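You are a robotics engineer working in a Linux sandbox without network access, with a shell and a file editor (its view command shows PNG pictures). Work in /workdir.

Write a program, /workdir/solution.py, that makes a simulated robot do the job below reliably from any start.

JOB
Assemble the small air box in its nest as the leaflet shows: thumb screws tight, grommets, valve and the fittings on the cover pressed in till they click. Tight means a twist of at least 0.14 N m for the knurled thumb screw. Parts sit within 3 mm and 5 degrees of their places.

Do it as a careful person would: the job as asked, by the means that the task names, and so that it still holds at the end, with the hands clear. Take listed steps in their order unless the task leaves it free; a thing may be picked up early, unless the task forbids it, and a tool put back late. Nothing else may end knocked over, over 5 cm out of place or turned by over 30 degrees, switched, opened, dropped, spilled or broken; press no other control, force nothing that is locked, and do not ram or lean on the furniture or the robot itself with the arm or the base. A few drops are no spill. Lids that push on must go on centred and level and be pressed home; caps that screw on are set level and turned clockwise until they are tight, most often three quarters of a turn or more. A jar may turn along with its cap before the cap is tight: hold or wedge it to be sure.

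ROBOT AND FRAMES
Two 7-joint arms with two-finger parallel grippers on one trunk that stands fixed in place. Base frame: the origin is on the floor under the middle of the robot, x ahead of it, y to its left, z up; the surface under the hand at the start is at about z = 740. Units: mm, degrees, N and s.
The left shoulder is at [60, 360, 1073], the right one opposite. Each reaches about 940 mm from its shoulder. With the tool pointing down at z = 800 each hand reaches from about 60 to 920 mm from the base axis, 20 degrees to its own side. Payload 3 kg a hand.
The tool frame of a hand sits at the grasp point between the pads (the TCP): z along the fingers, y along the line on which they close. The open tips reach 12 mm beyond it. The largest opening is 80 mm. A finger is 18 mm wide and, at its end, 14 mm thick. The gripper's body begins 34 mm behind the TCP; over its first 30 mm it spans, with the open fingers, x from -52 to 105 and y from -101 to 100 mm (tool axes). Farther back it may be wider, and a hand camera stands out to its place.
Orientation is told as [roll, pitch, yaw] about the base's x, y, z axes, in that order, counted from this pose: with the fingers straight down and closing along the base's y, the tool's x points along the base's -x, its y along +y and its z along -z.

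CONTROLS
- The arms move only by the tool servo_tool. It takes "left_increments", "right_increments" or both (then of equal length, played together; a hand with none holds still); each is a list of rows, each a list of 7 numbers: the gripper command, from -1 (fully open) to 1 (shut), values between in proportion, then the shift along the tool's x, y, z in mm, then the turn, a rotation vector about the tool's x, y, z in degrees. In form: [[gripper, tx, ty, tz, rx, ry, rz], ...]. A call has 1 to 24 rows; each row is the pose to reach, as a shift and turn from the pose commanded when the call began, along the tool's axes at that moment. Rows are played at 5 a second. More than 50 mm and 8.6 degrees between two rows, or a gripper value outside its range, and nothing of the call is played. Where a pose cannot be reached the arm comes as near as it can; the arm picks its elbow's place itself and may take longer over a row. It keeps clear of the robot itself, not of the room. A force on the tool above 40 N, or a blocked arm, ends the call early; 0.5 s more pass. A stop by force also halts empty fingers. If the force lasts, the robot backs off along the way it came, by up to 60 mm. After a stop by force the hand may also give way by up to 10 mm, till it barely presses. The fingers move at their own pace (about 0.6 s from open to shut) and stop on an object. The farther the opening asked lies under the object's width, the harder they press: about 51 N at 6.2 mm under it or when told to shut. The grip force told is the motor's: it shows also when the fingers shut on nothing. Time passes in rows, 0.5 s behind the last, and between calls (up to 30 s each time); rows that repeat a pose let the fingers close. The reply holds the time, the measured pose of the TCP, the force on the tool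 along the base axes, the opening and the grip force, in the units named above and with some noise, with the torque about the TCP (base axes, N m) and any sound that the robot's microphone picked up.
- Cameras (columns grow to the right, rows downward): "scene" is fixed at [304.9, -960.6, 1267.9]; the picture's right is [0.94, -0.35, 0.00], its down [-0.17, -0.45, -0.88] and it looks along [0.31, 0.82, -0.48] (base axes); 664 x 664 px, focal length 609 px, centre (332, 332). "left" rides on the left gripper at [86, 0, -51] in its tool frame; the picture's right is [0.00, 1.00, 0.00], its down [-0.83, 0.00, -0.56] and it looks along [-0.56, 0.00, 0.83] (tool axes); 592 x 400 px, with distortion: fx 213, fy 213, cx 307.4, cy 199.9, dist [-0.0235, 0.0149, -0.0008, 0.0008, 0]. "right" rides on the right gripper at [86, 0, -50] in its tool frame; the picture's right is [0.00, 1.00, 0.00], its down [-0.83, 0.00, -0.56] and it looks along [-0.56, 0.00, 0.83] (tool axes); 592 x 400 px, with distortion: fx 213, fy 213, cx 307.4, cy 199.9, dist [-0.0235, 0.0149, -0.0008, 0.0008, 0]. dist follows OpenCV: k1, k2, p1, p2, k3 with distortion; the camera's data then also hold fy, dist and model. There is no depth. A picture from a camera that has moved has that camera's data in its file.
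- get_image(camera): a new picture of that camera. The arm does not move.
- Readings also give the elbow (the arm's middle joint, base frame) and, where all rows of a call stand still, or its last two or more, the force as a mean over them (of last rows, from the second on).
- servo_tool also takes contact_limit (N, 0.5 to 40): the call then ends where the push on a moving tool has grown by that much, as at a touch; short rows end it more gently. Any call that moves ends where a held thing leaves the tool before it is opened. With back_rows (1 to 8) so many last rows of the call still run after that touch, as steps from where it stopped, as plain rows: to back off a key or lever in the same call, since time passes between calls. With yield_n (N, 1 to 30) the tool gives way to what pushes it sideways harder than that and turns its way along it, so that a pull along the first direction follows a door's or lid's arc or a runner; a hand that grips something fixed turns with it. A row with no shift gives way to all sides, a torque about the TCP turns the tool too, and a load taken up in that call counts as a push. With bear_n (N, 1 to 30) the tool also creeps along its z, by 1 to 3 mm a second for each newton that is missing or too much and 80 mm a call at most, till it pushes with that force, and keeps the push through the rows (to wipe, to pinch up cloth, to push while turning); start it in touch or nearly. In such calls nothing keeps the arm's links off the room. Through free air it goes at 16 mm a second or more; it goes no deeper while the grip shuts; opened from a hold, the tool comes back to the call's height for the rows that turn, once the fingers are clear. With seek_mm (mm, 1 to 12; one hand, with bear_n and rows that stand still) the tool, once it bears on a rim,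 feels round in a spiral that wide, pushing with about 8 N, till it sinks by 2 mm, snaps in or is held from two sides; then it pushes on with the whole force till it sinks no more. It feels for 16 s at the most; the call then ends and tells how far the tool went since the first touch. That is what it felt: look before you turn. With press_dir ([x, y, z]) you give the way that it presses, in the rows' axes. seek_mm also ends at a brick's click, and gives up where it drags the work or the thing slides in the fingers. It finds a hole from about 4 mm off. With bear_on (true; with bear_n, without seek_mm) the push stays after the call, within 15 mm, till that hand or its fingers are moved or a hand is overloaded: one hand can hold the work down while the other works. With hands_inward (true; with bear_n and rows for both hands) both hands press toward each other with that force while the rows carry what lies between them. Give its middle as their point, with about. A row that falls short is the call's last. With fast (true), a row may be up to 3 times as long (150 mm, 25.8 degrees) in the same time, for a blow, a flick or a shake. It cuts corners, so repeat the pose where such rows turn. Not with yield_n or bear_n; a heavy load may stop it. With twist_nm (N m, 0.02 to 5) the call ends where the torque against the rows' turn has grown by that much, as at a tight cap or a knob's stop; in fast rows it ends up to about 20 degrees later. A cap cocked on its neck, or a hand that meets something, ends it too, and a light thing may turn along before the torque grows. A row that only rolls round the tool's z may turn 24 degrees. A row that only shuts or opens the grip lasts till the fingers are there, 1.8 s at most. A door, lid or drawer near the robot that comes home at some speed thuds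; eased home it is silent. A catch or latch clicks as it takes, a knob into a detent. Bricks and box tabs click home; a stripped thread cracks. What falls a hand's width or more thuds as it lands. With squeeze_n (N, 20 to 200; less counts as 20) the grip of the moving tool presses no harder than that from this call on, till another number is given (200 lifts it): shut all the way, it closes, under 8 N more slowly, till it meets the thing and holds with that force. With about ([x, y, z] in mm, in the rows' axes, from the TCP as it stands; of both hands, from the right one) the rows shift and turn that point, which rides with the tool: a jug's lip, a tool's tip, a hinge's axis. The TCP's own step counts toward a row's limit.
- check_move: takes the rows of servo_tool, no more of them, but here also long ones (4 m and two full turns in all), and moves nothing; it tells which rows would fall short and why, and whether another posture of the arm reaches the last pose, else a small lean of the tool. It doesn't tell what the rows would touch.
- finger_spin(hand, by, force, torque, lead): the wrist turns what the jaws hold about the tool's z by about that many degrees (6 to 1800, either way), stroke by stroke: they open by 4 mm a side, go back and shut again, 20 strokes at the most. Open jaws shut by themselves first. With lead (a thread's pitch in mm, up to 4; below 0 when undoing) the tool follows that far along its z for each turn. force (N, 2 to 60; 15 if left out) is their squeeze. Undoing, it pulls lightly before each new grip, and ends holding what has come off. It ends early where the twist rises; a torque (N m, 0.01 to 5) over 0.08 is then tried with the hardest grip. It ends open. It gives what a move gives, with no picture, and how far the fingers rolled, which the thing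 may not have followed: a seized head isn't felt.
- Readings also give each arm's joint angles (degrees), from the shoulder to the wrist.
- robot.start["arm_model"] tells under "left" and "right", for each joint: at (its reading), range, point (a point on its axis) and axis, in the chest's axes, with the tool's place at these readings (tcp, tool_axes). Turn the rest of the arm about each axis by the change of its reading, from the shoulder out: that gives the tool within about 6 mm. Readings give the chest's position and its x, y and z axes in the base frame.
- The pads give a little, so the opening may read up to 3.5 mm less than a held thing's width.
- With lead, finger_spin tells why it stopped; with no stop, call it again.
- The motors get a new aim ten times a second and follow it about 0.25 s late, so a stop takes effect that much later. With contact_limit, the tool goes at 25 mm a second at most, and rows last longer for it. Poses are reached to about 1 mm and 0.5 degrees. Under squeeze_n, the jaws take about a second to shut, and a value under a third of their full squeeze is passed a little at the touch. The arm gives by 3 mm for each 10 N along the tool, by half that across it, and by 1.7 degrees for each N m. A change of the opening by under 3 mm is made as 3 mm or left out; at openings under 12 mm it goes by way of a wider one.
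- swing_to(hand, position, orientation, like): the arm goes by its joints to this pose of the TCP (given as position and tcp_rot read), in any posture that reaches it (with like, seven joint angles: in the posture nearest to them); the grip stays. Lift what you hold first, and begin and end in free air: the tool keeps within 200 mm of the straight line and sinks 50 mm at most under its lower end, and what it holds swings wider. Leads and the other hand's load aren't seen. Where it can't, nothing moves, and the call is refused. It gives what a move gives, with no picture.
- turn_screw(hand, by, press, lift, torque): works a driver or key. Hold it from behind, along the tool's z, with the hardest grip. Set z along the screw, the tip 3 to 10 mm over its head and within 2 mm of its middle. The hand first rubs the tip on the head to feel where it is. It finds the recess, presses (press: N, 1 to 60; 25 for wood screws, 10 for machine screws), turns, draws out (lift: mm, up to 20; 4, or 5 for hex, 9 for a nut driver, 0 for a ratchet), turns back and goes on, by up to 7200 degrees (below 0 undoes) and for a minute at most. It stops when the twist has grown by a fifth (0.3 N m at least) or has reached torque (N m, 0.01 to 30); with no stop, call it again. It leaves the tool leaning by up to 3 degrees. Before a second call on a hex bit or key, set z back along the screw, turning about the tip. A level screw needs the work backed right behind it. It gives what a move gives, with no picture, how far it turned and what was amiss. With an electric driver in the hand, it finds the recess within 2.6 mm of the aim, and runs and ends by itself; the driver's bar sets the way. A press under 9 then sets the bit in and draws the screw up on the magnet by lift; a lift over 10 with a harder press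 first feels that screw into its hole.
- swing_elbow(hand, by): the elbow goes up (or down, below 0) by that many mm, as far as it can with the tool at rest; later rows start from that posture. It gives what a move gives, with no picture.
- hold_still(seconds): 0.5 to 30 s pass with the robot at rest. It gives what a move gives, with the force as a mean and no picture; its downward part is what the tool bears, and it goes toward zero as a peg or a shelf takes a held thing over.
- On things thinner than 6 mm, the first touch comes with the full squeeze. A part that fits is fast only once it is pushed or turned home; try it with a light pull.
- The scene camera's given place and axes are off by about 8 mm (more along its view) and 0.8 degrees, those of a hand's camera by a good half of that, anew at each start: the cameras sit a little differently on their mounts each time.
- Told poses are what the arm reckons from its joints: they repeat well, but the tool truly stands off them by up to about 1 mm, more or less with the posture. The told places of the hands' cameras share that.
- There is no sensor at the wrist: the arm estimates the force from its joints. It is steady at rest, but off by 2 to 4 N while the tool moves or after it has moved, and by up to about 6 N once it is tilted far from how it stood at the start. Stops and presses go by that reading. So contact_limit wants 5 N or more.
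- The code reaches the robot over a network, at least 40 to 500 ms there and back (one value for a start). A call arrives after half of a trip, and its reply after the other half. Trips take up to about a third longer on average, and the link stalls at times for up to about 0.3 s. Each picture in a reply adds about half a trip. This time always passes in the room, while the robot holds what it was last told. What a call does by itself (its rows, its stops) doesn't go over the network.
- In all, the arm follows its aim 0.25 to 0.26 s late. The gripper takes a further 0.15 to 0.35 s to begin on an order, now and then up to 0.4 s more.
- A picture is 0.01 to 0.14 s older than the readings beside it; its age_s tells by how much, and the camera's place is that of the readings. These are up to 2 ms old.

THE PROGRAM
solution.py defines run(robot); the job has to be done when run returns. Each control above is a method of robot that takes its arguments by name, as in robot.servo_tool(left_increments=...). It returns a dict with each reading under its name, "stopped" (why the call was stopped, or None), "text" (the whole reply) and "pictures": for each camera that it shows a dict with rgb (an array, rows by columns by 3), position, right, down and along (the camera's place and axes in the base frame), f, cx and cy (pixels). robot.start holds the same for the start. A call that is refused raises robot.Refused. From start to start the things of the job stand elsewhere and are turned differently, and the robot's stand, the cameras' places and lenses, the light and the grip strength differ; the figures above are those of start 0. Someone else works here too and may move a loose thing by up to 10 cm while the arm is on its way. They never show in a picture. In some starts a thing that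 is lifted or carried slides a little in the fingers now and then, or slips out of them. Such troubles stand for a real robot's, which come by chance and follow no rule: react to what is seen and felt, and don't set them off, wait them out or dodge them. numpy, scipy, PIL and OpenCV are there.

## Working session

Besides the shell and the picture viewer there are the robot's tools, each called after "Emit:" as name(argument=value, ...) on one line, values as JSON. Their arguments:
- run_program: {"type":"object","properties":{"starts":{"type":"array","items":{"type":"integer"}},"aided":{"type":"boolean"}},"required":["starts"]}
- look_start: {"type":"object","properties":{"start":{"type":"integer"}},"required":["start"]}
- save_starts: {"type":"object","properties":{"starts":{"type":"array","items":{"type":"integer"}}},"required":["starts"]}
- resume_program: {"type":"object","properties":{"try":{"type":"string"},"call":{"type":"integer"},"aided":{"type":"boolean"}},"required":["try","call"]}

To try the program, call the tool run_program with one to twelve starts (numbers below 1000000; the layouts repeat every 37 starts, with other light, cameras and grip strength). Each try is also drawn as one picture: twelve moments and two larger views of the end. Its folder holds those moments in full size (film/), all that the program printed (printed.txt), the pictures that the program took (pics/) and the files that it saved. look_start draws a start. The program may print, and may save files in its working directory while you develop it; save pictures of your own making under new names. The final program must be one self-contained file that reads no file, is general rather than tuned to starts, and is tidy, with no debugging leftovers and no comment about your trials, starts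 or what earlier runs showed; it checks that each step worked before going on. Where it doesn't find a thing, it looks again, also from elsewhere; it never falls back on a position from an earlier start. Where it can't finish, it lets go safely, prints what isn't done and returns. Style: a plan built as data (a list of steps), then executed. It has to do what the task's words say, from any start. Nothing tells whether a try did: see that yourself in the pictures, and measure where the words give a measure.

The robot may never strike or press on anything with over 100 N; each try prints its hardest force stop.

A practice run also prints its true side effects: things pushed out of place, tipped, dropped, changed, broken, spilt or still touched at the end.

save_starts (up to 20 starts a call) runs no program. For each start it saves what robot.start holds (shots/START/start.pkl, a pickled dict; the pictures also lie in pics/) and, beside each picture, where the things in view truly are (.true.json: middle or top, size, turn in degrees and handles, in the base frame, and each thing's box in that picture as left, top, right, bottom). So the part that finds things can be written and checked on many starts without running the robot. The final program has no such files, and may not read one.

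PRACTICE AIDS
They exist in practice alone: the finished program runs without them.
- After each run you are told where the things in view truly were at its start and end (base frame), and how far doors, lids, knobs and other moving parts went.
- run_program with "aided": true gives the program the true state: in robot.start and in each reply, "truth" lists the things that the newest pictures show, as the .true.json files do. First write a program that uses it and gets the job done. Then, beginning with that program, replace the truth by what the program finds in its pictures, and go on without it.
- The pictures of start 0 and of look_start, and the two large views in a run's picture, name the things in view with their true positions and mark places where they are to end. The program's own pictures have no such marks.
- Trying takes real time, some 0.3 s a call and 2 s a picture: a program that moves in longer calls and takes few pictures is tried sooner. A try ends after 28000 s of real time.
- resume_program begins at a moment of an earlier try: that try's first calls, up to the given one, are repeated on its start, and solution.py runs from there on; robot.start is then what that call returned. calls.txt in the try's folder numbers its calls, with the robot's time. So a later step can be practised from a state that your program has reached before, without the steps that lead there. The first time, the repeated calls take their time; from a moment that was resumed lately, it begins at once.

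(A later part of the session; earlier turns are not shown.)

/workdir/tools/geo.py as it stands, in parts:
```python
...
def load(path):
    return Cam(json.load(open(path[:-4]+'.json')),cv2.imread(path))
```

Emit:
run_program(starts=[208,209,210,211,212,213,214,215,216,217])

```text
start 208: the program ran to its end; ended at 3085 s after 1536 calls; force stops 0; side effects: none; picture: runs/087_start208/film.png
truly, at the start (base frame, mm): water baffle middle [874.0, -156.0, 751.0], turned 165.0 degrees; support grid middle [790.0, 512.0, 744.0], turned 87.0 degrees; small filter element middle [501.0, 413.0, 758.0], turned 47.0 degrees; small air box cover middle [375.0, -119.0, 769.0], turned 6.0 degrees; brass bush middle [763.0, -2.0, 753.0], turned 174.0 degrees; brass bush middle [788.0, -87.0, 752.0], turned 167.0 degrees; brass bush middle [668.0, 117.0, 752.0], turned 56.0 degrees; flow straightener middle [664.0, -221.0, 761.0], turned -163.0 degrees; mounting grommet middle [659.0, 498.0, 749.0], turned -121.0 degrees; mounting grommet middle [778.0, 485.0, 758.0], turned -57.0 degrees; mounting grommet middle [718.0, 510.0, 749.0], turned -105.0 degrees; knurled thumb screw middle [745.0, 310.0, 748.0], turned 5.0 degrees; knurled thumb screw middle [681.0, -7.0, 748.0], turned 29.0 degrees; knurled thumb screw middle [748.0, 126.0, 765.0], turned -90.0 degrees; knurled thumb screw middle [748.0, 78.0, 765.0], turned -90.0 degrees; drain valve middle [686.0, 392.0, 749.0], turned 149.0 degrees
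truly, at the end (base frame, mm): small air box cover middle [561.0, 150.0, 832.0], turned -90.0 degrees; brass bush middle [595.0, 32.0, 771.0], turned -36.0 degrees; brass bush middle [527.0, 32.0, 771.0], turned -57.0 degrees; brass bush middle [527.0, 268.0, 771.0], turned -130.0 degrees; mounting grommet middle [527.0, 32.0, 766.0], turned 178.0 degrees; mounting grommet middle [595.0, 32.0, 766.0], turned -67.0 degrees; mounting grommet middle [527.0, 268.0, 766.0], turned 157.0 degrees; knurled thumb screw middle [484.0, 80.0, 819.0], turned 102.0 degrees; knurled thumb screw middle [638.0, 220.0, 819.0], turned -83.0 degrees; knurled thumb screw middle [484.0, 220.0, 819.0], turned 110.0 degrees; knurled thumb screw middle [638.0, 80.0, 819.0], turned 119.0 degrees; blanking bung middle [589.0, 198.0, 838.0], turned 114.0 degrees; air temperature sensor middle [536.0, 162.0, 839.0], turned -90.0 degrees; breather elbow middle [537.0, 217.0, 843.0], turned -90.0 degrees; outlet dust cap middle [561.0, 104.0, 864.0], turned -65.0 degrees; small air box housing middle [561.0, 150.0, 775.0], turned -90.0 degrees
fit part (grommet): the jaws did not close on the grommet as planned
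fit part (screw): the screw has slipped from the hand
fit part (screw): the screw has slipped from the hand
The air box is assembled.

start 209: the program ran to its end; ended at 5472 s after 2913 calls; force stops 4, the hardest at 43 N; side effects: none; picture: runs/087_start209/film.png
truly, at the start (base frame, mm): water baffle middle [747.0, -232.0, 753.0], turned 0.0 degrees; support grid middle [829.0, 343.0, 744.0], turned 60.0 degrees; small filter element middle [540.0, 279.0, 758.0], turned 16.0 degrees; small air box cover middle [491.0, -337.0, 769.0], turned -146.0 degrees; brass bush middle [723.0, -152.0, 752.0], turned 124.0 degrees; brass bush middle [713.0, -47.0, 746.0], turned 93.0 degrees; brass bush middle [807.0, -158.0, 752.0], turned -121.0 degrees; flow straightener middle [858.0, -366.0, 753.0], turned 145.0 degrees; mounting grommet middle [713.0, 169.0, 749.0], turned 167.0 degrees; mounting grommet middle [765.0, 273.0, 749.0], turned -112.0 degrees; mounting grommet middle [790.0, 181.0, 749.0], turned 102.0 degrees; knurled thumb screw middle [798.0, 72.0, 765.0], turned -90.0 degrees; knurled thumb screw middle [798.0, 24.0, 765.0], turned -90.0 degrees; knurled thumb screw middle [752.0, 69.0, 762.0], turned 94.0 degrees; knurled thumb screw middle [896.0, -302.0, 748.0], turned -129.0 degrees; drain valve middle [734.0, 214.0, 749.0], turned -168.0 degrees
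truly, at the end (base frame, mm): small air box cover middle [611.0, 0.0, 832.0], turned -90.0 degrees; brass bush middle [576.0, 118.0, 771.0], turned 166.0 degrees; brass bush middle [645.0, -118.0, 771.0], turned -77.0 degrees; brass bush middle [577.0, -118.0, 771.0], turned -122.0 degrees; mounting grommet middle [577.0, 118.0, 766.0], turned -156.0 degrees; mounting grommet middle [576.0, -118.0, 766.0], turned -22.0 degrees; mounting grommet middle [644.0, -118.0, 766.0], turned 128.0 degrees; knurled thumb screw middle [687.0, -70.0, 819.0], turned 118.0 degrees; knurled thumb screw middle [534.0, 70.0, 819.0], turned -12.0 degrees; knurled thumb screw middle [533.0, -70.0, 819.0], turned 144.0 degrees; knurled thumb screw middle [688.0, 70.0, 819.0], turned 58.0 degrees; blanking bung middle [639.0, 48.0, 837.0], turned -141.0 degrees; air temperature sensor middle [586.0, 12.0, 839.0], turned -91.0 degrees; breather elbow middle [587.0, 66.0, 843.0], turned -91.0 degrees; outlet dust cap middle [611.0, -46.0, 864.0], turned -162.0 degrees
mend: the bush does not sit as deep as it should
press (grommet): the grommet does not sit as deep as it should
fit part (bush): the jaws did not close on the bush as planned
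fit part (bush): the left arm stopped: stopped in row 9 (left hand): the force on the tool passed its limit at 40 N (the readings are from after the stop); the commanded pose is now the measured one
fit part (bush): the bush had to be drawn into the open first
fit part (bush): the bush had to be drawn into the open first
fit part (bush): the bush had to be drawn into the open first
fit part (bush): the bush had to be drawn into the open first
fit part (bush): the bush had to be drawn into the open first
fit part (bush): the bush has slipped from the hand
fit part (screw): the screw has slipped from the hand
mend: the bush has left its place
fit part (bung): the bung has slipped from the hand
fit part (straightener): the straightener has slipped from the hand
The air box is assembled.

start 210: the program ran to its end; ended at 2963 s after 1425 calls; force stops 0; side effects: none; picture: runs/087_start210/film.png
truly, at the start (base frame, mm): water baffle middle [697.0, -182.0, 753.0], turned 0.0 degrees; support grid middle [839.0, 386.0, 744.0], turned -115.0 degrees; small filter element middle [417.0, 328.0, 758.0], turned -36.0 degrees; small air box cover middle [461.0, -242.0, 769.0], turned -9.0 degrees; brass bush middle [702.0, 26.0, 755.0], turned -90.0 degrees; brass bush middle [847.0, -274.0, 752.0], turned -176.0 degrees; brass bush middle [623.0, -173.0, 752.0], turned -64.0 degrees; flow straightener middle [722.0, -328.0, 766.0], turned -85.0 degrees; mounting grommet middle [565.0, 207.0, 749.0], turned -177.0 degrees; mounting grommet middle [651.0, 378.0, 749.0], turned -139.0 degrees; mounting grommet middle [652.0, -128.0, 749.0], turned 3.0 degrees; knurled thumb screw middle [693.0, -98.0, 765.0], turned 40.0 degrees; knurled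 thumb screw middle [748.0, 74.0, 765.0], turned -90.0 degrees; knurled thumb screw middle [748.0, 26.0, 765.0], turned -90.0 degrees; knurled thumb screw middle [648.0, 240.0, 748.0], turned 3.0 degrees; drain valve middle [758.0, 221.0, 749.0], turned -32.0 degrees
truly, at the end (base frame, mm): small air box cover middle [560.0, 51.0, 832.0], turned -90.0 degrees; brass bush middle [526.0, 168.0, 771.0], turned -15.0 degrees; brass bush middle [595.0, -67.0, 771.0], turned -100.0 degrees; brass bush middle [527.0, -68.0, 771.0], turned -96.0 degrees; mounting grommet middle [594.0, -68.0, 766.0], turned -159.0 degrees; mounting grommet middle [527.0, 168.0, 766.0], turned -157.0 degrees; mounting grommet middle [526.0, -68.0, 766.0], turned 113.0 degrees; knurled thumb screw middle [483.0, -20.0, 819.0], turned 117.0 degrees; knurled thumb screw middle [637.0, -20.0, 819.0], turned -88.0 degrees; knurled thumb screw middle [484.0, 120.0, 819.0], turned 143.0 degrees; knurled thumb screw middle [638.0, 120.0, 819.0], turned -143.0 degrees; blanking bung middle [588.0, 99.0, 838.0], turned 109.0 degrees; air temperature sensor middle [535.0, 63.0, 839.0], turned -92.0 degrees; breather elbow middle [537.0, 117.0, 843.0], turned -91.0 degrees; outlet dust cap middle [560.0, 5.0, 864.0], turned 155.0 degrees
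The air box is assembled.

start 211: the program ran to its end; ended at 2999 s after 1469 calls; force stops 0; side effects: none; picture: runs/087_start211/film.png
truly, at the start (base frame, mm): water baffle middle [697.0, -182.0, 753.0], turned 0.0 degrees; support grid middle [726.0, 414.0, 744.0], turned 148.0 degrees; small filter element middle [497.0, 308.0, 758.0], turned 5.0 degrees; small air box cover middle [449.0, -277.0, 769.0], turned -88.0 degrees; brass bush middle [531.0, -133.0, 752.0], turned 174.0 degrees; brass bush middle [762.0, -103.0, 752.0], turned 18.0 degrees; brass bush middle [781.0, -266.0, 752.0], turned -104.0 degrees; flow straightener middle [688.0, -417.0, 753.0], turned -154.0 degrees; mounting grommet middle [627.0, 444.0, 749.0], turned -48.0 degrees; mounting grommet middle [814.0, -200.0, 749.0], turned -69.0 degrees; mounting grommet middle [662.0, 367.0, 749.0], turned 135.0 degrees; knurled thumb screw middle [710.0, 240.0, 748.0], turned 153.0 degrees; knurled thumb screw middle [748.0, 74.0, 765.0], turned -90.0 degrees; knurled thumb screw middle [617.0, -251.0, 751.0], turned -48.0 degrees; knurled thumb screw middle [706.0, -99.0, 765.0], turned 1.0 degrees; drain valve middle [642.0, 250.0, 749.0], turned -107.0 degrees
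truly, at the end (base frame, mm): small air box cover middle [560.0, 49.0, 832.0], turned -90.0 degrees; brass bush middle [527.0, 168.0, 771.0], turned 25.0 degrees; brass bush middle [594.0, -68.0, 771.0], turned 125.0 degrees; brass bush middle [526.0, -69.0, 771.0], turned -44.0 degrees; mounting grommet middle [527.0, 168.0, 766.0], turned -112.0 degrees; mounting grommet middle [594.0, -68.0, 766.0], turned -127.0 degrees; mounting grommet middle [526.0, -68.0, 766.0], turned -23.0 degrees; knurled thumb screw middle [638.0, 120.0, 819.0], turned -178.0 degrees; knurled thumb screw middle [637.0, -20.0, 819.0], turned 91.0 degrees; knurled thumb screw middle [483.0, -20.0, 819.0], turned 75.0 degrees; blanking bung middle [589.0, 97.0, 838.0], turned 34.0 degrees; breather elbow middle [537.0, 116.0, 843.0], turned -90.0 degrees; outlet dust cap middle [560.0, 3.0, 864.0], turned 66.0 degrees
The air box is assembled.

start 212: the program ran to its end; ended at 5068 s after 2370 calls; force stops 5, the hardest at 43 N; side effects: none; picture: runs/087_start212/film.png
truly, at the start (base frame, mm): water baffle middle [799.0, -275.0, 751.0], turned -156.0 degrees; support grid middle [727.0, 441.0, 744.0], turned -92.0 degrees; small filter element middle [395.0, 295.0, 758.0], turned 20.0 degrees; small air box cover middle [520.0, -295.0, 769.0], turned -160.0 degrees; brass bush middle [664.0, 146.0, 746.0], turned -88.0 degrees; brass bush middle [811.0, 301.0, 752.0], turned -123.0 degrees; brass bush middle [620.0, -118.0, 752.0], turned 146.0 degrees; flow straightener middle [729.0, -213.0, 766.0], turned -170.0 degrees; mounting grommet middle [720.0, 396.0, 758.0], turned -3.0 degrees; mounting grommet middle [637.0, 311.0, 749.0], turned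 7.0 degrees; mounting grommet middle [789.0, 416.0, 749.0], turned 100.0 degrees; knurled thumb screw middle [707.0, 210.0, 748.0], turned 24.0 degrees; knurled thumb screw middle [763.0, -108.0, 748.0], turned 142.0 degrees; knurled thumb screw middle [713.0, -117.0, 764.0], turned -56.0 degrees; knurled thumb screw middle [402.0, 44.0, 748.0], turned 134.0 degrees; drain valve middle [646.0, 412.0, 749.0], turned 21.0 degrees
truly, at the end (base frame, mm): small air box cover middle [561.0, 50.0, 832.0], turned -90.0 degrees; brass bush middle [595.0, -68.0, 771.0], turned 109.0 degrees; brass bush middle [526.0, -68.0, 771.0], turned -100.0 degrees; brass bush middle [526.0, 168.0, 771.0], turned -171.0 degrees; mounting grommet middle [594.0, -68.0, 766.0], turned -157.0 degrees; mounting grommet middle [526.0, 168.0, 766.0], turned -67.0 degrees; mounting grommet middle [526.0, -68.0, 766.0], turned 68.0 degrees; knurled thumb screw middle [637.0, 120.0, 819.0], turned 178.0 degrees; knurled thumb screw middle [483.0, -20.0, 819.0], turned -107.0 degrees; knurled thumb screw middle [637.0, -20.0, 819.0], turned -43.0 degrees; knurled thumb screw middle [483.0, 120.0, 819.0], turned -108.0 degrees; blanking bung middle [589.0, 98.0, 838.0], turned 30.0 degrees; air temperature sensor middle [536.0, 62.0, 839.0], turned -91.0 degrees; breather elbow middle [537.0, 117.0, 843.0], turned -90.0 degrees; outlet dust cap middle [560.0, 4.0, 864.0], turned 148.0 degrees
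fit part (grommet): the grommet has slipped from the hand
press (grommet): the grommet does not sit as deep as it should
fit part (valve): the valve has slipped from the hand
fit part (grid): the grid has slipped from the hand
mend: the bush has left its place
press (grommet): the grommet has left its place
fit part (elbow): the elbow has slipped from the hand
press (sensor): the sensor does not sit as deep as it should
The air box is assembled.

start 213: the program ran to its end; ended at 3110 s after 1481 calls; force stops 0; side effects: none; picture: runs/087_start213/film.png
truly, at the start (base frame, mm): water baffle middle [747.0, -232.0, 753.0], turned 0.0 degrees; support grid middle [719.0, 235.0, 744.0], turned 0.0 degrees; small filter element middle [419.0, 255.0, 758.0], turned -23.0 degrees; small air box cover middle [469.0, -320.0, 769.0], turned 95.0 degrees; brass bush middle [714.0, -19.0, 746.0], turned 84.0 degrees; brass bush middle [710.0, 157.0, 752.0], turned -114.0 degrees; brass bush middle [838.0, -450.0, 752.0], turned 84.0 degrees; flow straightener middle [788.0, -352.0, 766.0], turned -121.0 degrees; mounting grommet middle [804.0, 362.0, 749.0], turned -157.0 degrees; mounting grommet middle [756.0, 182.0, 758.0], turned -159.0 degrees; mounting grommet middle [673.0, 199.0, 749.0], turned 47.0 degrees; knurled thumb screw middle [722.0, 334.0, 748.0], turned -10.0 degrees; knurled thumb screw middle [798.0, 24.0, 765.0], turned -90.0 degrees; knurled thumb screw middle [798.0, -24.0, 765.0], turned -90.0 degrees; knurled thumb screw middle [798.0, -72.0, 765.0], turned -90.0 degrees; drain valve middle [496.0, -32.0, 749.0], turned 152.0 degrees
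truly, at the end (base frame, mm): small air box cover middle [611.0, 1.0, 832.0], turned -90.0 degrees; brass bush middle [645.0, -117.0, 771.0], turned -30.0 degrees; brass bush middle [576.0, 118.0, 771.0], turned -147.0 degrees; brass bush middle [577.0, -117.0, 771.0], turned 12.0 degrees; mounting grommet middle [577.0, 119.0, 766.0], turned 56.0 degrees; mounting grommet middle [576.0, -117.0, 766.0], turned -68.0 degrees; mounting grommet middle [644.0, -118.0, 766.0], turned 67.0 degrees; knurled thumb screw middle [687.0, 70.0, 819.0], turned -131.0 degrees; knurled thumb screw middle [533.0, -69.0, 819.0], turned 102.0 degrees; knurled thumb screw middle [533.0, 71.0, 819.0], turned 15.0 degrees; knurled thumb screw middle [687.0, -70.0, 819.0], turned 168.0 degrees; blanking bung middle [639.0, 49.0, 838.0], turned 62.0 degrees; air temperature sensor middle [586.0, 13.0, 839.0], turned -90.0 degrees; breather elbow middle [587.0, 67.0, 843.0], turned -89.0 degrees; outlet dust cap middle [611.0, -45.0, 864.0], turned -89.0 degrees
fit part (bush): the bush is not where it was
The air box is assembled.

start 214: the program ran to its end; ended at 3321 s after 1921 calls; force stops 2, the hardest at 42 N; side effects: none; picture: runs/087_start214/film.png
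truly, at the start (base frame, mm): water baffle middle [697.0, -282.0, 753.0], turned 0.0 degrees; support grid middle [675.0, 213.0, 744.0], turned -90.0 degrees; small filter element middle [474.0, 319.0, 758.0], turned -138.0 degrees; small air box cover middle [523.0, -299.0, 769.0], turned 180.0 degrees; brass bush middle [729.0, -205.0, 752.0], turned -37.0 degrees; brass bush middle [702.0, -122.0, 755.0], turned -90.0 degrees; brass bush middle [702.0, -170.0, 755.0], turned -90.0 degrees; flow straightener middle [634.0, -480.0, 753.0], turned -140.0 degrees; mounting grommet middle [476.0, 136.0, 749.0], turned 103.0 degrees; mounting grommet middle [771.0, 252.0, 749.0], turned 24.0 degrees; mounting grommet middle [579.0, 113.0, 749.0], turned 77.0 degrees; knurled thumb screw middle [748.0, 22.0, 765.0], turned -90.0 degrees; knurled thumb screw middle [748.0, -26.0, 765.0], turned -90.0 degrees; knurled thumb screw middle [770.0, 204.0, 748.0], turned 39.0 degrees; knurled thumb screw middle [790.0, -333.0, 753.0], turned -21.0 degrees; drain valve middle [446.0, -53.0, 749.0], turned 60.0 degrees
truly, at the end (base frame, mm): small air box cover middle [561.0, -51.0, 832.0], turned -90.0 degrees; brass bush middle [594.0, -168.0, 771.0], turned 5.0 degrees; brass bush middle [527.0, 68.0, 771.0], turned -162.0 degrees; brass bush middle [526.0, -168.0, 771.0], turned 100.0 degrees; mounting grommet middle [526.0, 68.0, 766.0], turned 41.0 degrees; mounting grommet middle [594.0, -168.0, 766.0], turned -119.0 degrees; mounting grommet middle [526.0, -168.0, 766.0], turned 113.0 degrees; knurled thumb screw middle [483.0, 20.0, 819.0], turned -61.0 degrees; knurled thumb screw middle [637.0, -120.0, 819.0], turned 105.0 degrees; knurled thumb screw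 middle [483.0, -120.0, 819.0], turned -35.0 degrees; knurled thumb screw middle [637.0, 20.0, 819.0], turned 170.0 degrees; blanking bung middle [589.0, -3.0, 838.0], turned 147.0 degrees; air temperature sensor middle [536.0, -38.0, 839.0], turned -93.0 degrees; breather elbow middle [536.0, 16.0, 843.0], turned -89.0 degrees; outlet dust cap middle [561.0, -97.0, 864.0], turned -135.0 degrees
press (valve): the valve does not sit as deep as it should
press (valve): the valve does not sit as deep as it should
fit part (valve): the valve has slipped from the hand
press (valve): the valve does not sit as deep as it should
fit part (screw): the screw has slipped from the hand
fit part (elbow): the elbow has slipped from the hand
fit part (sensor): the sensor has slipped from the hand
The air box is assembled.

start 215: the program ran to its end; ended at 3287 s after 1544 calls; force stops 1, the hardest at 40 N; side effects: none; picture: runs/087_start215/film.png
truly, at the start (base frame, mm): water baffle middle [697.0, -182.0, 753.0], turned 0.0 degrees; support grid middle [790.0, 374.0, 744.0], turned 92.0 degrees; small filter element middle [399.0, 351.0, 758.0], turned 16.0 degrees; small air box cover middle [512.0, -353.0, 769.0], turned 22.0 degrees; brass bush middle [702.0, 26.0, 755.0], turned -90.0 degrees; brass bush middle [588.0, -151.0, 752.0], turned -45.0 degrees; brass bush middle [672.0, 111.0, 755.0], turned -7.0 degrees; flow straightener middle [733.0, -294.0, 766.0], turned -87.0 degrees; mounting grommet middle [713.0, 243.0, 749.0], turned 16.0 degrees; mounting grommet middle [666.0, 251.0, 749.0], turned -161.0 degrees; mounting grommet middle [596.0, 241.0, 749.0], turned -14.0 degrees; knurled thumb screw middle [364.0, 121.0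, 748.0], turned 171.0 degrees; knurled thumb screw middle [748.0, 74.0, 765.0], turned -90.0 degrees; knurled thumb screw middle [445.0, -181.0, 748.0], turned -179.0 degrees; knurled thumb screw middle [444.0, -115.0, 751.0], turned 174.0 degrees; drain valve middle [768.0, 384.0, 749.0], turned -76.0 degrees
truly, at the end (base frame, mm): small air box cover middle [561.0, 50.0, 832.0], turned -90.0 degrees; brass bush middle [526.0, 168.0, 771.0], turned 15.0 degrees; brass bush middle [526.0, -68.0, 771.0], turned 91.0 degrees; brass bush middle [594.0, -68.0, 771.0], turned 80.0 degrees; mounting grommet middle [594.0, -68.0, 766.0], turned -44.0 degrees; mounting grommet middle [527.0, 168.0, 766.0], turned -158.0 degrees; mounting grommet middle [526.0, -68.0, 766.0], turned 23.0 degrees; knurled thumb screw middle [637.0, -20.0, 819.0], turned 91.0 degrees; knurled thumb screw middle [483.0, -20.0, 819.0], turned 76.0 degrees; knurled thumb screw middle [638.0, 120.0, 819.0], turned -163.0 degrees; blanking bung middle [589.0, 98.0, 838.0], turned -33.0 degrees; air temperature sensor middle [536.0, 62.0, 839.0], turned -90.0 degrees; breather elbow middle [537.0, 117.0, 843.0], turned -91.0 degrees; outlet dust cap middle [561.0, 4.0, 864.0], turned -54.0 degrees
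The air box is assembled.

start 216: the program ran to its end; ended at 3476 s after 1901 calls; force stops 1, the hardest at 40 N; side effects: none; picture: runs/087_start216/film.png
truly, at the start (base frame, mm): water baffle middle [914.0, -357.0, 751.0], turned 104.0 degrees; support grid middle [710.0, 233.0, 744.0], turned -96.0 degrees; small filter element middle [522.0, 251.0, 758.0], turned 56.0 degrees; small air box cover middle [507.0, -397.0, 769.0], turned 164.0 degrees; brass bush middle [752.0, -74.0, 755.0], turned -90.0 degrees; brass bush middle [470.0, -83.0, 752.0], turned 95.0 degrees; brass bush middle [722.0, -256.0, 752.0], turned 52.0 degrees; flow straightener middle [690.0, -329.0, 753.0], turned 121.0 degrees; mounting grommet middle [801.0, 243.0, 749.0], turned 0.0 degrees; mounting grommet middle [717.0, 316.0, 758.0], turned -15.0 degrees; mounting grommet middle [795.0, 134.0, 749.0], turned 16.0 degrees; knurled thumb screw middle [667.0, -238.0, 748.0], turned -71.0 degrees; knurled thumb screw middle [711.0, -125.0, 751.0], turned -100.0 degrees; knurled thumb screw middle [818.0, 187.0, 751.0], turned -34.0 degrees; knurled thumb screw middle [709.0, -383.0, 751.0], turned -112.0 degrees; drain valve middle [745.0, 184.0, 748.0], turned -80.0 degrees
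truly, at the end (base frame, mm): small air box cover middle [611.0, -50.0, 832.0], turned -90.0 degrees; brass bush middle [644.0, -168.0, 767.0], turned 10.0 degrees; brass bush middle [576.0, -168.0, 771.0], turned -14.0 degrees; brass bush middle [576.0, 68.0, 771.0], turned -73.0 degrees; mounting grommet middle [576.0, -168.0, 766.0], turned 22.0 degrees; mounting grommet middle [577.0, 68.0, 766.0], turned -22.0 degrees; mounting grommet middle [644.0, -168.0, 766.0], turned 7.0 degrees; knurled thumb screw middle [687.0, -120.0, 819.0], turned 63.0 degrees; knurled thumb screw middle [533.0, -120.0, 819.0], turned -122.0 degrees; knurled thumb screw middle [687.0, 20.0, 819.0], turned 95.0 degrees; knurled thumb screw middle [533.0, 20.0, 819.0], turned -155.0 degrees; blanking bung middle [639.0, -2.0, 838.0], turned -106.0 degrees; air temperature sensor middle [586.0, -37.0, 839.0], turned -91.0 degrees; breather elbow middle [587.0, 17.0, 843.0], turned -91.0 degrees; outlet dust cap middle [611.0, -96.0, 864.0], turned -1.0 degrees
fit part (screw): the screw has slipped from the hand
fit part (sensor): the sensor has slipped from the hand
fit part (sensor): the sensor has slipped from the hand
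The air box is assembled.

start 217: the program ran to its end; ended at 4993 s after 2246 calls; force stops 3, the hardest at 40 N; side effects: none; picture: runs/087_start217/film.png
truly, at the start (base frame, mm): water baffle middle [827.0, -347.0, 751.0], turned 175.0 degrees; support grid middle [701.0, 351.0, 744.0], turned -96.0 degrees; small filter element middle [505.0, 248.0, 758.0], turned -168.0 degrees; small air box cover middle [509.0, -359.0, 769.0], turned -180.0 degrees; brass bush middle [486.0, 130.0, 752.0], turned -149.0 degrees; brass bush middle [540.0, -247.0, 752.0], turned 68.0 degrees; brass bush middle [575.0, -472.0, 752.0], turned -34.0 degrees; flow straightener middle [708.0, -398.0, 766.0], turned -98.0 degrees; mounting grommet middle [770.0, 189.0, 749.0], turned -169.0 degrees; mounting grommet middle [702.0, 22.0, 760.0], turned -90.0 degrees; mounting grommet middle [702.0, -26.0, 760.0], turned -90.0 degrees; knurled thumb screw middle [618.0, 121.0, 748.0], turned 134.0 degrees; knurled thumb screw middle [686.0, 160.0, 748.0], turned -64.0 degrees; knurled thumb screw middle [885.0, -306.0, 751.0], turned -49.0 degrees; knurled thumb screw middle [677.0, -201.0, 751.0], turned -18.0 degrees; drain valve middle [701.0, 105.0, 749.0], turned 108.0 degrees
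truly, at the end (base frame, mm): small air box cover middle [561.0, -50.0, 832.0], turned -90.0 degrees; brass bush middle [527.0, -168.0, 771.0], turned 11.0 degrees; brass bush middle [594.0, -168.0, 771.0], turned 140.0 degrees; brass bush middle [526.0, 68.0, 771.0], turned -93.0 degrees; mounting grommet middle [594.0, -168.0, 766.0], turned 67.0 degrees; mounting grommet middle [526.0, 68.0, 766.0], turned 28.0 degrees; mounting grommet middle [526.0, -168.0, 766.0], turned -156.0 degrees; knurled thumb screw middle [483.0, 20.0, 819.0], turned -166.0 degrees; knurled thumb screw middle [637.0, -120.0, 819.0], turned -160.0 degrees; knurled thumb screw middle [637.0, 20.0, 819.0], turned -97.0 degrees; knurled thumb screw middle [483.0, -120.0, 819.0], turned 36.0 degrees; blanking bung middle [589.0, -2.0, 838.0], turned 106.0 degrees; air temperature sensor middle [536.0, -38.0, 839.0], turned -90.0 degrees; breather elbow middle [536.0, 17.0, 843.0], turned -90.0 degrees; outlet dust cap middle [561.0, -96.0, 864.0], turned -12.0 degrees
mend: the bush has left its place
press (grommet): the grommet has left its place
fit part (grommet): the grommet has slipped from the hand
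fit part (grommet): the grommet has slipped from the hand
mend: the bush has left its place
press (grommet): the grommet has left its place
fit part (elbow): the elbow does not lie true
The air box is assembled.
```

```bash
cd /workdir; cp solution.py solution_087.py; cp -r src src_c24; ls runs/087_start216 runs/087_start216/film; ls runs/087_start216/pics | tail -6; ls runs/087_start216/pics | wc -l; cat runs/087_start216/pics/$(ls runs/087_start216/pics | grep json | tail -1)
```

```text
runs/087_start216:
calls.txt
film
film.png
pics
printed.txt
solution.py

runs/087_start216/film:
00_0s.png
01_74s.png
02_157s.png
03_341s.png
04_540s.png
05_915s.png
06_1130s.png
07_1545s.png
08_1899s.png
09_2611s.png
10_3055s.png
11_3476s.png
986_left.json
986_left.png
996_left.json
996_left.png
999_left.json
999_left.png
712
{"position": [694.1, 273.7, 870.8], "right": [0.4973, 0.8676, 0.0015], "down": [0.4405, -0.254, 0.8612], "along": [0.7474, -0.4276, -0.5084], "f": 213.0, "cx": 307.4, "cy": 199.9, "fy": 213.0, "dist": [-0.0235, 0.0149, -0.0008, 0.0008, 0], "model": "radial", "age_s": 0.031}
```

View /workdir/runs/087_start216/film.png

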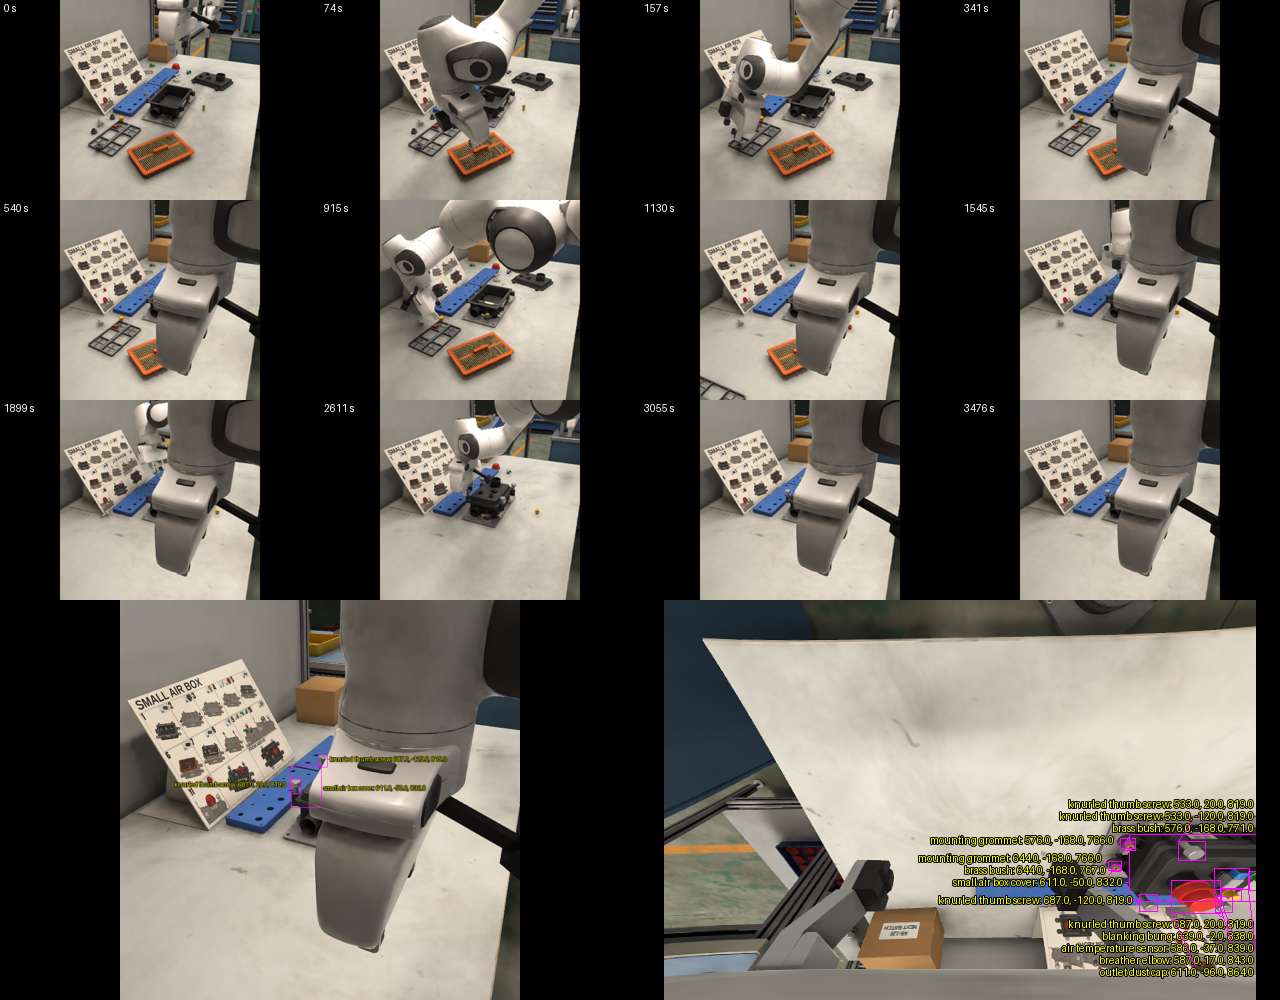

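```bash
cd /workdir && cmp solution.py runs/087_start216/solution.py && echo same && python - <<'E'
import glob,json,cv2,numpy as np
rows=[]
for s in (211,215):
    P=sorted((p for p in glob.glob(f'runs/087_start{s}/pics/*.json') if 'scene' not in p),key=lambda p:int(p.split('/')[-1].split('_')[0]))[-45:]
    def off(p):
        j=json.load(open(p)); d=np.array([560,50,840])-j['position']; return -(d@j['along'])/np.linalg.norm(d)-0.002*min(j['position'][2]-840,150)
    rows.append(np.hstack([cv2.putText(cv2.imread(p[:-5]+'.png'),f"{s} {p.split('/')[-1]}",(4,16),0,.55,(0,255,255),1) for p in sorted(P,key=off)[:3]]))
cv2.imwrite('v/b.png',np.vstack(rows))
E
```

```text
same
```

View /workdir/v/b.png

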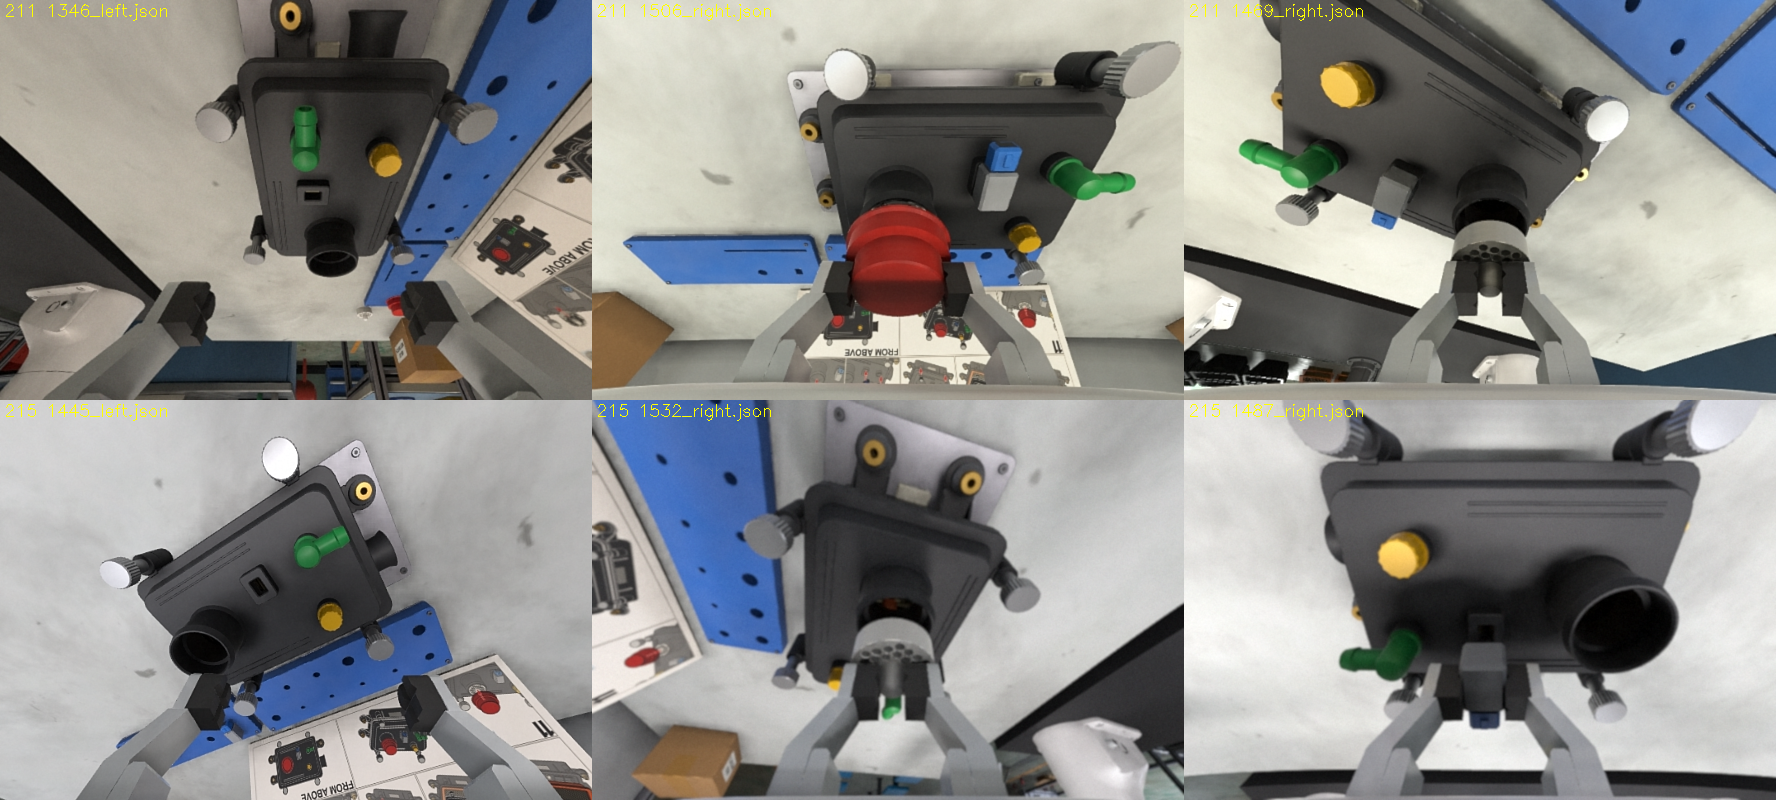

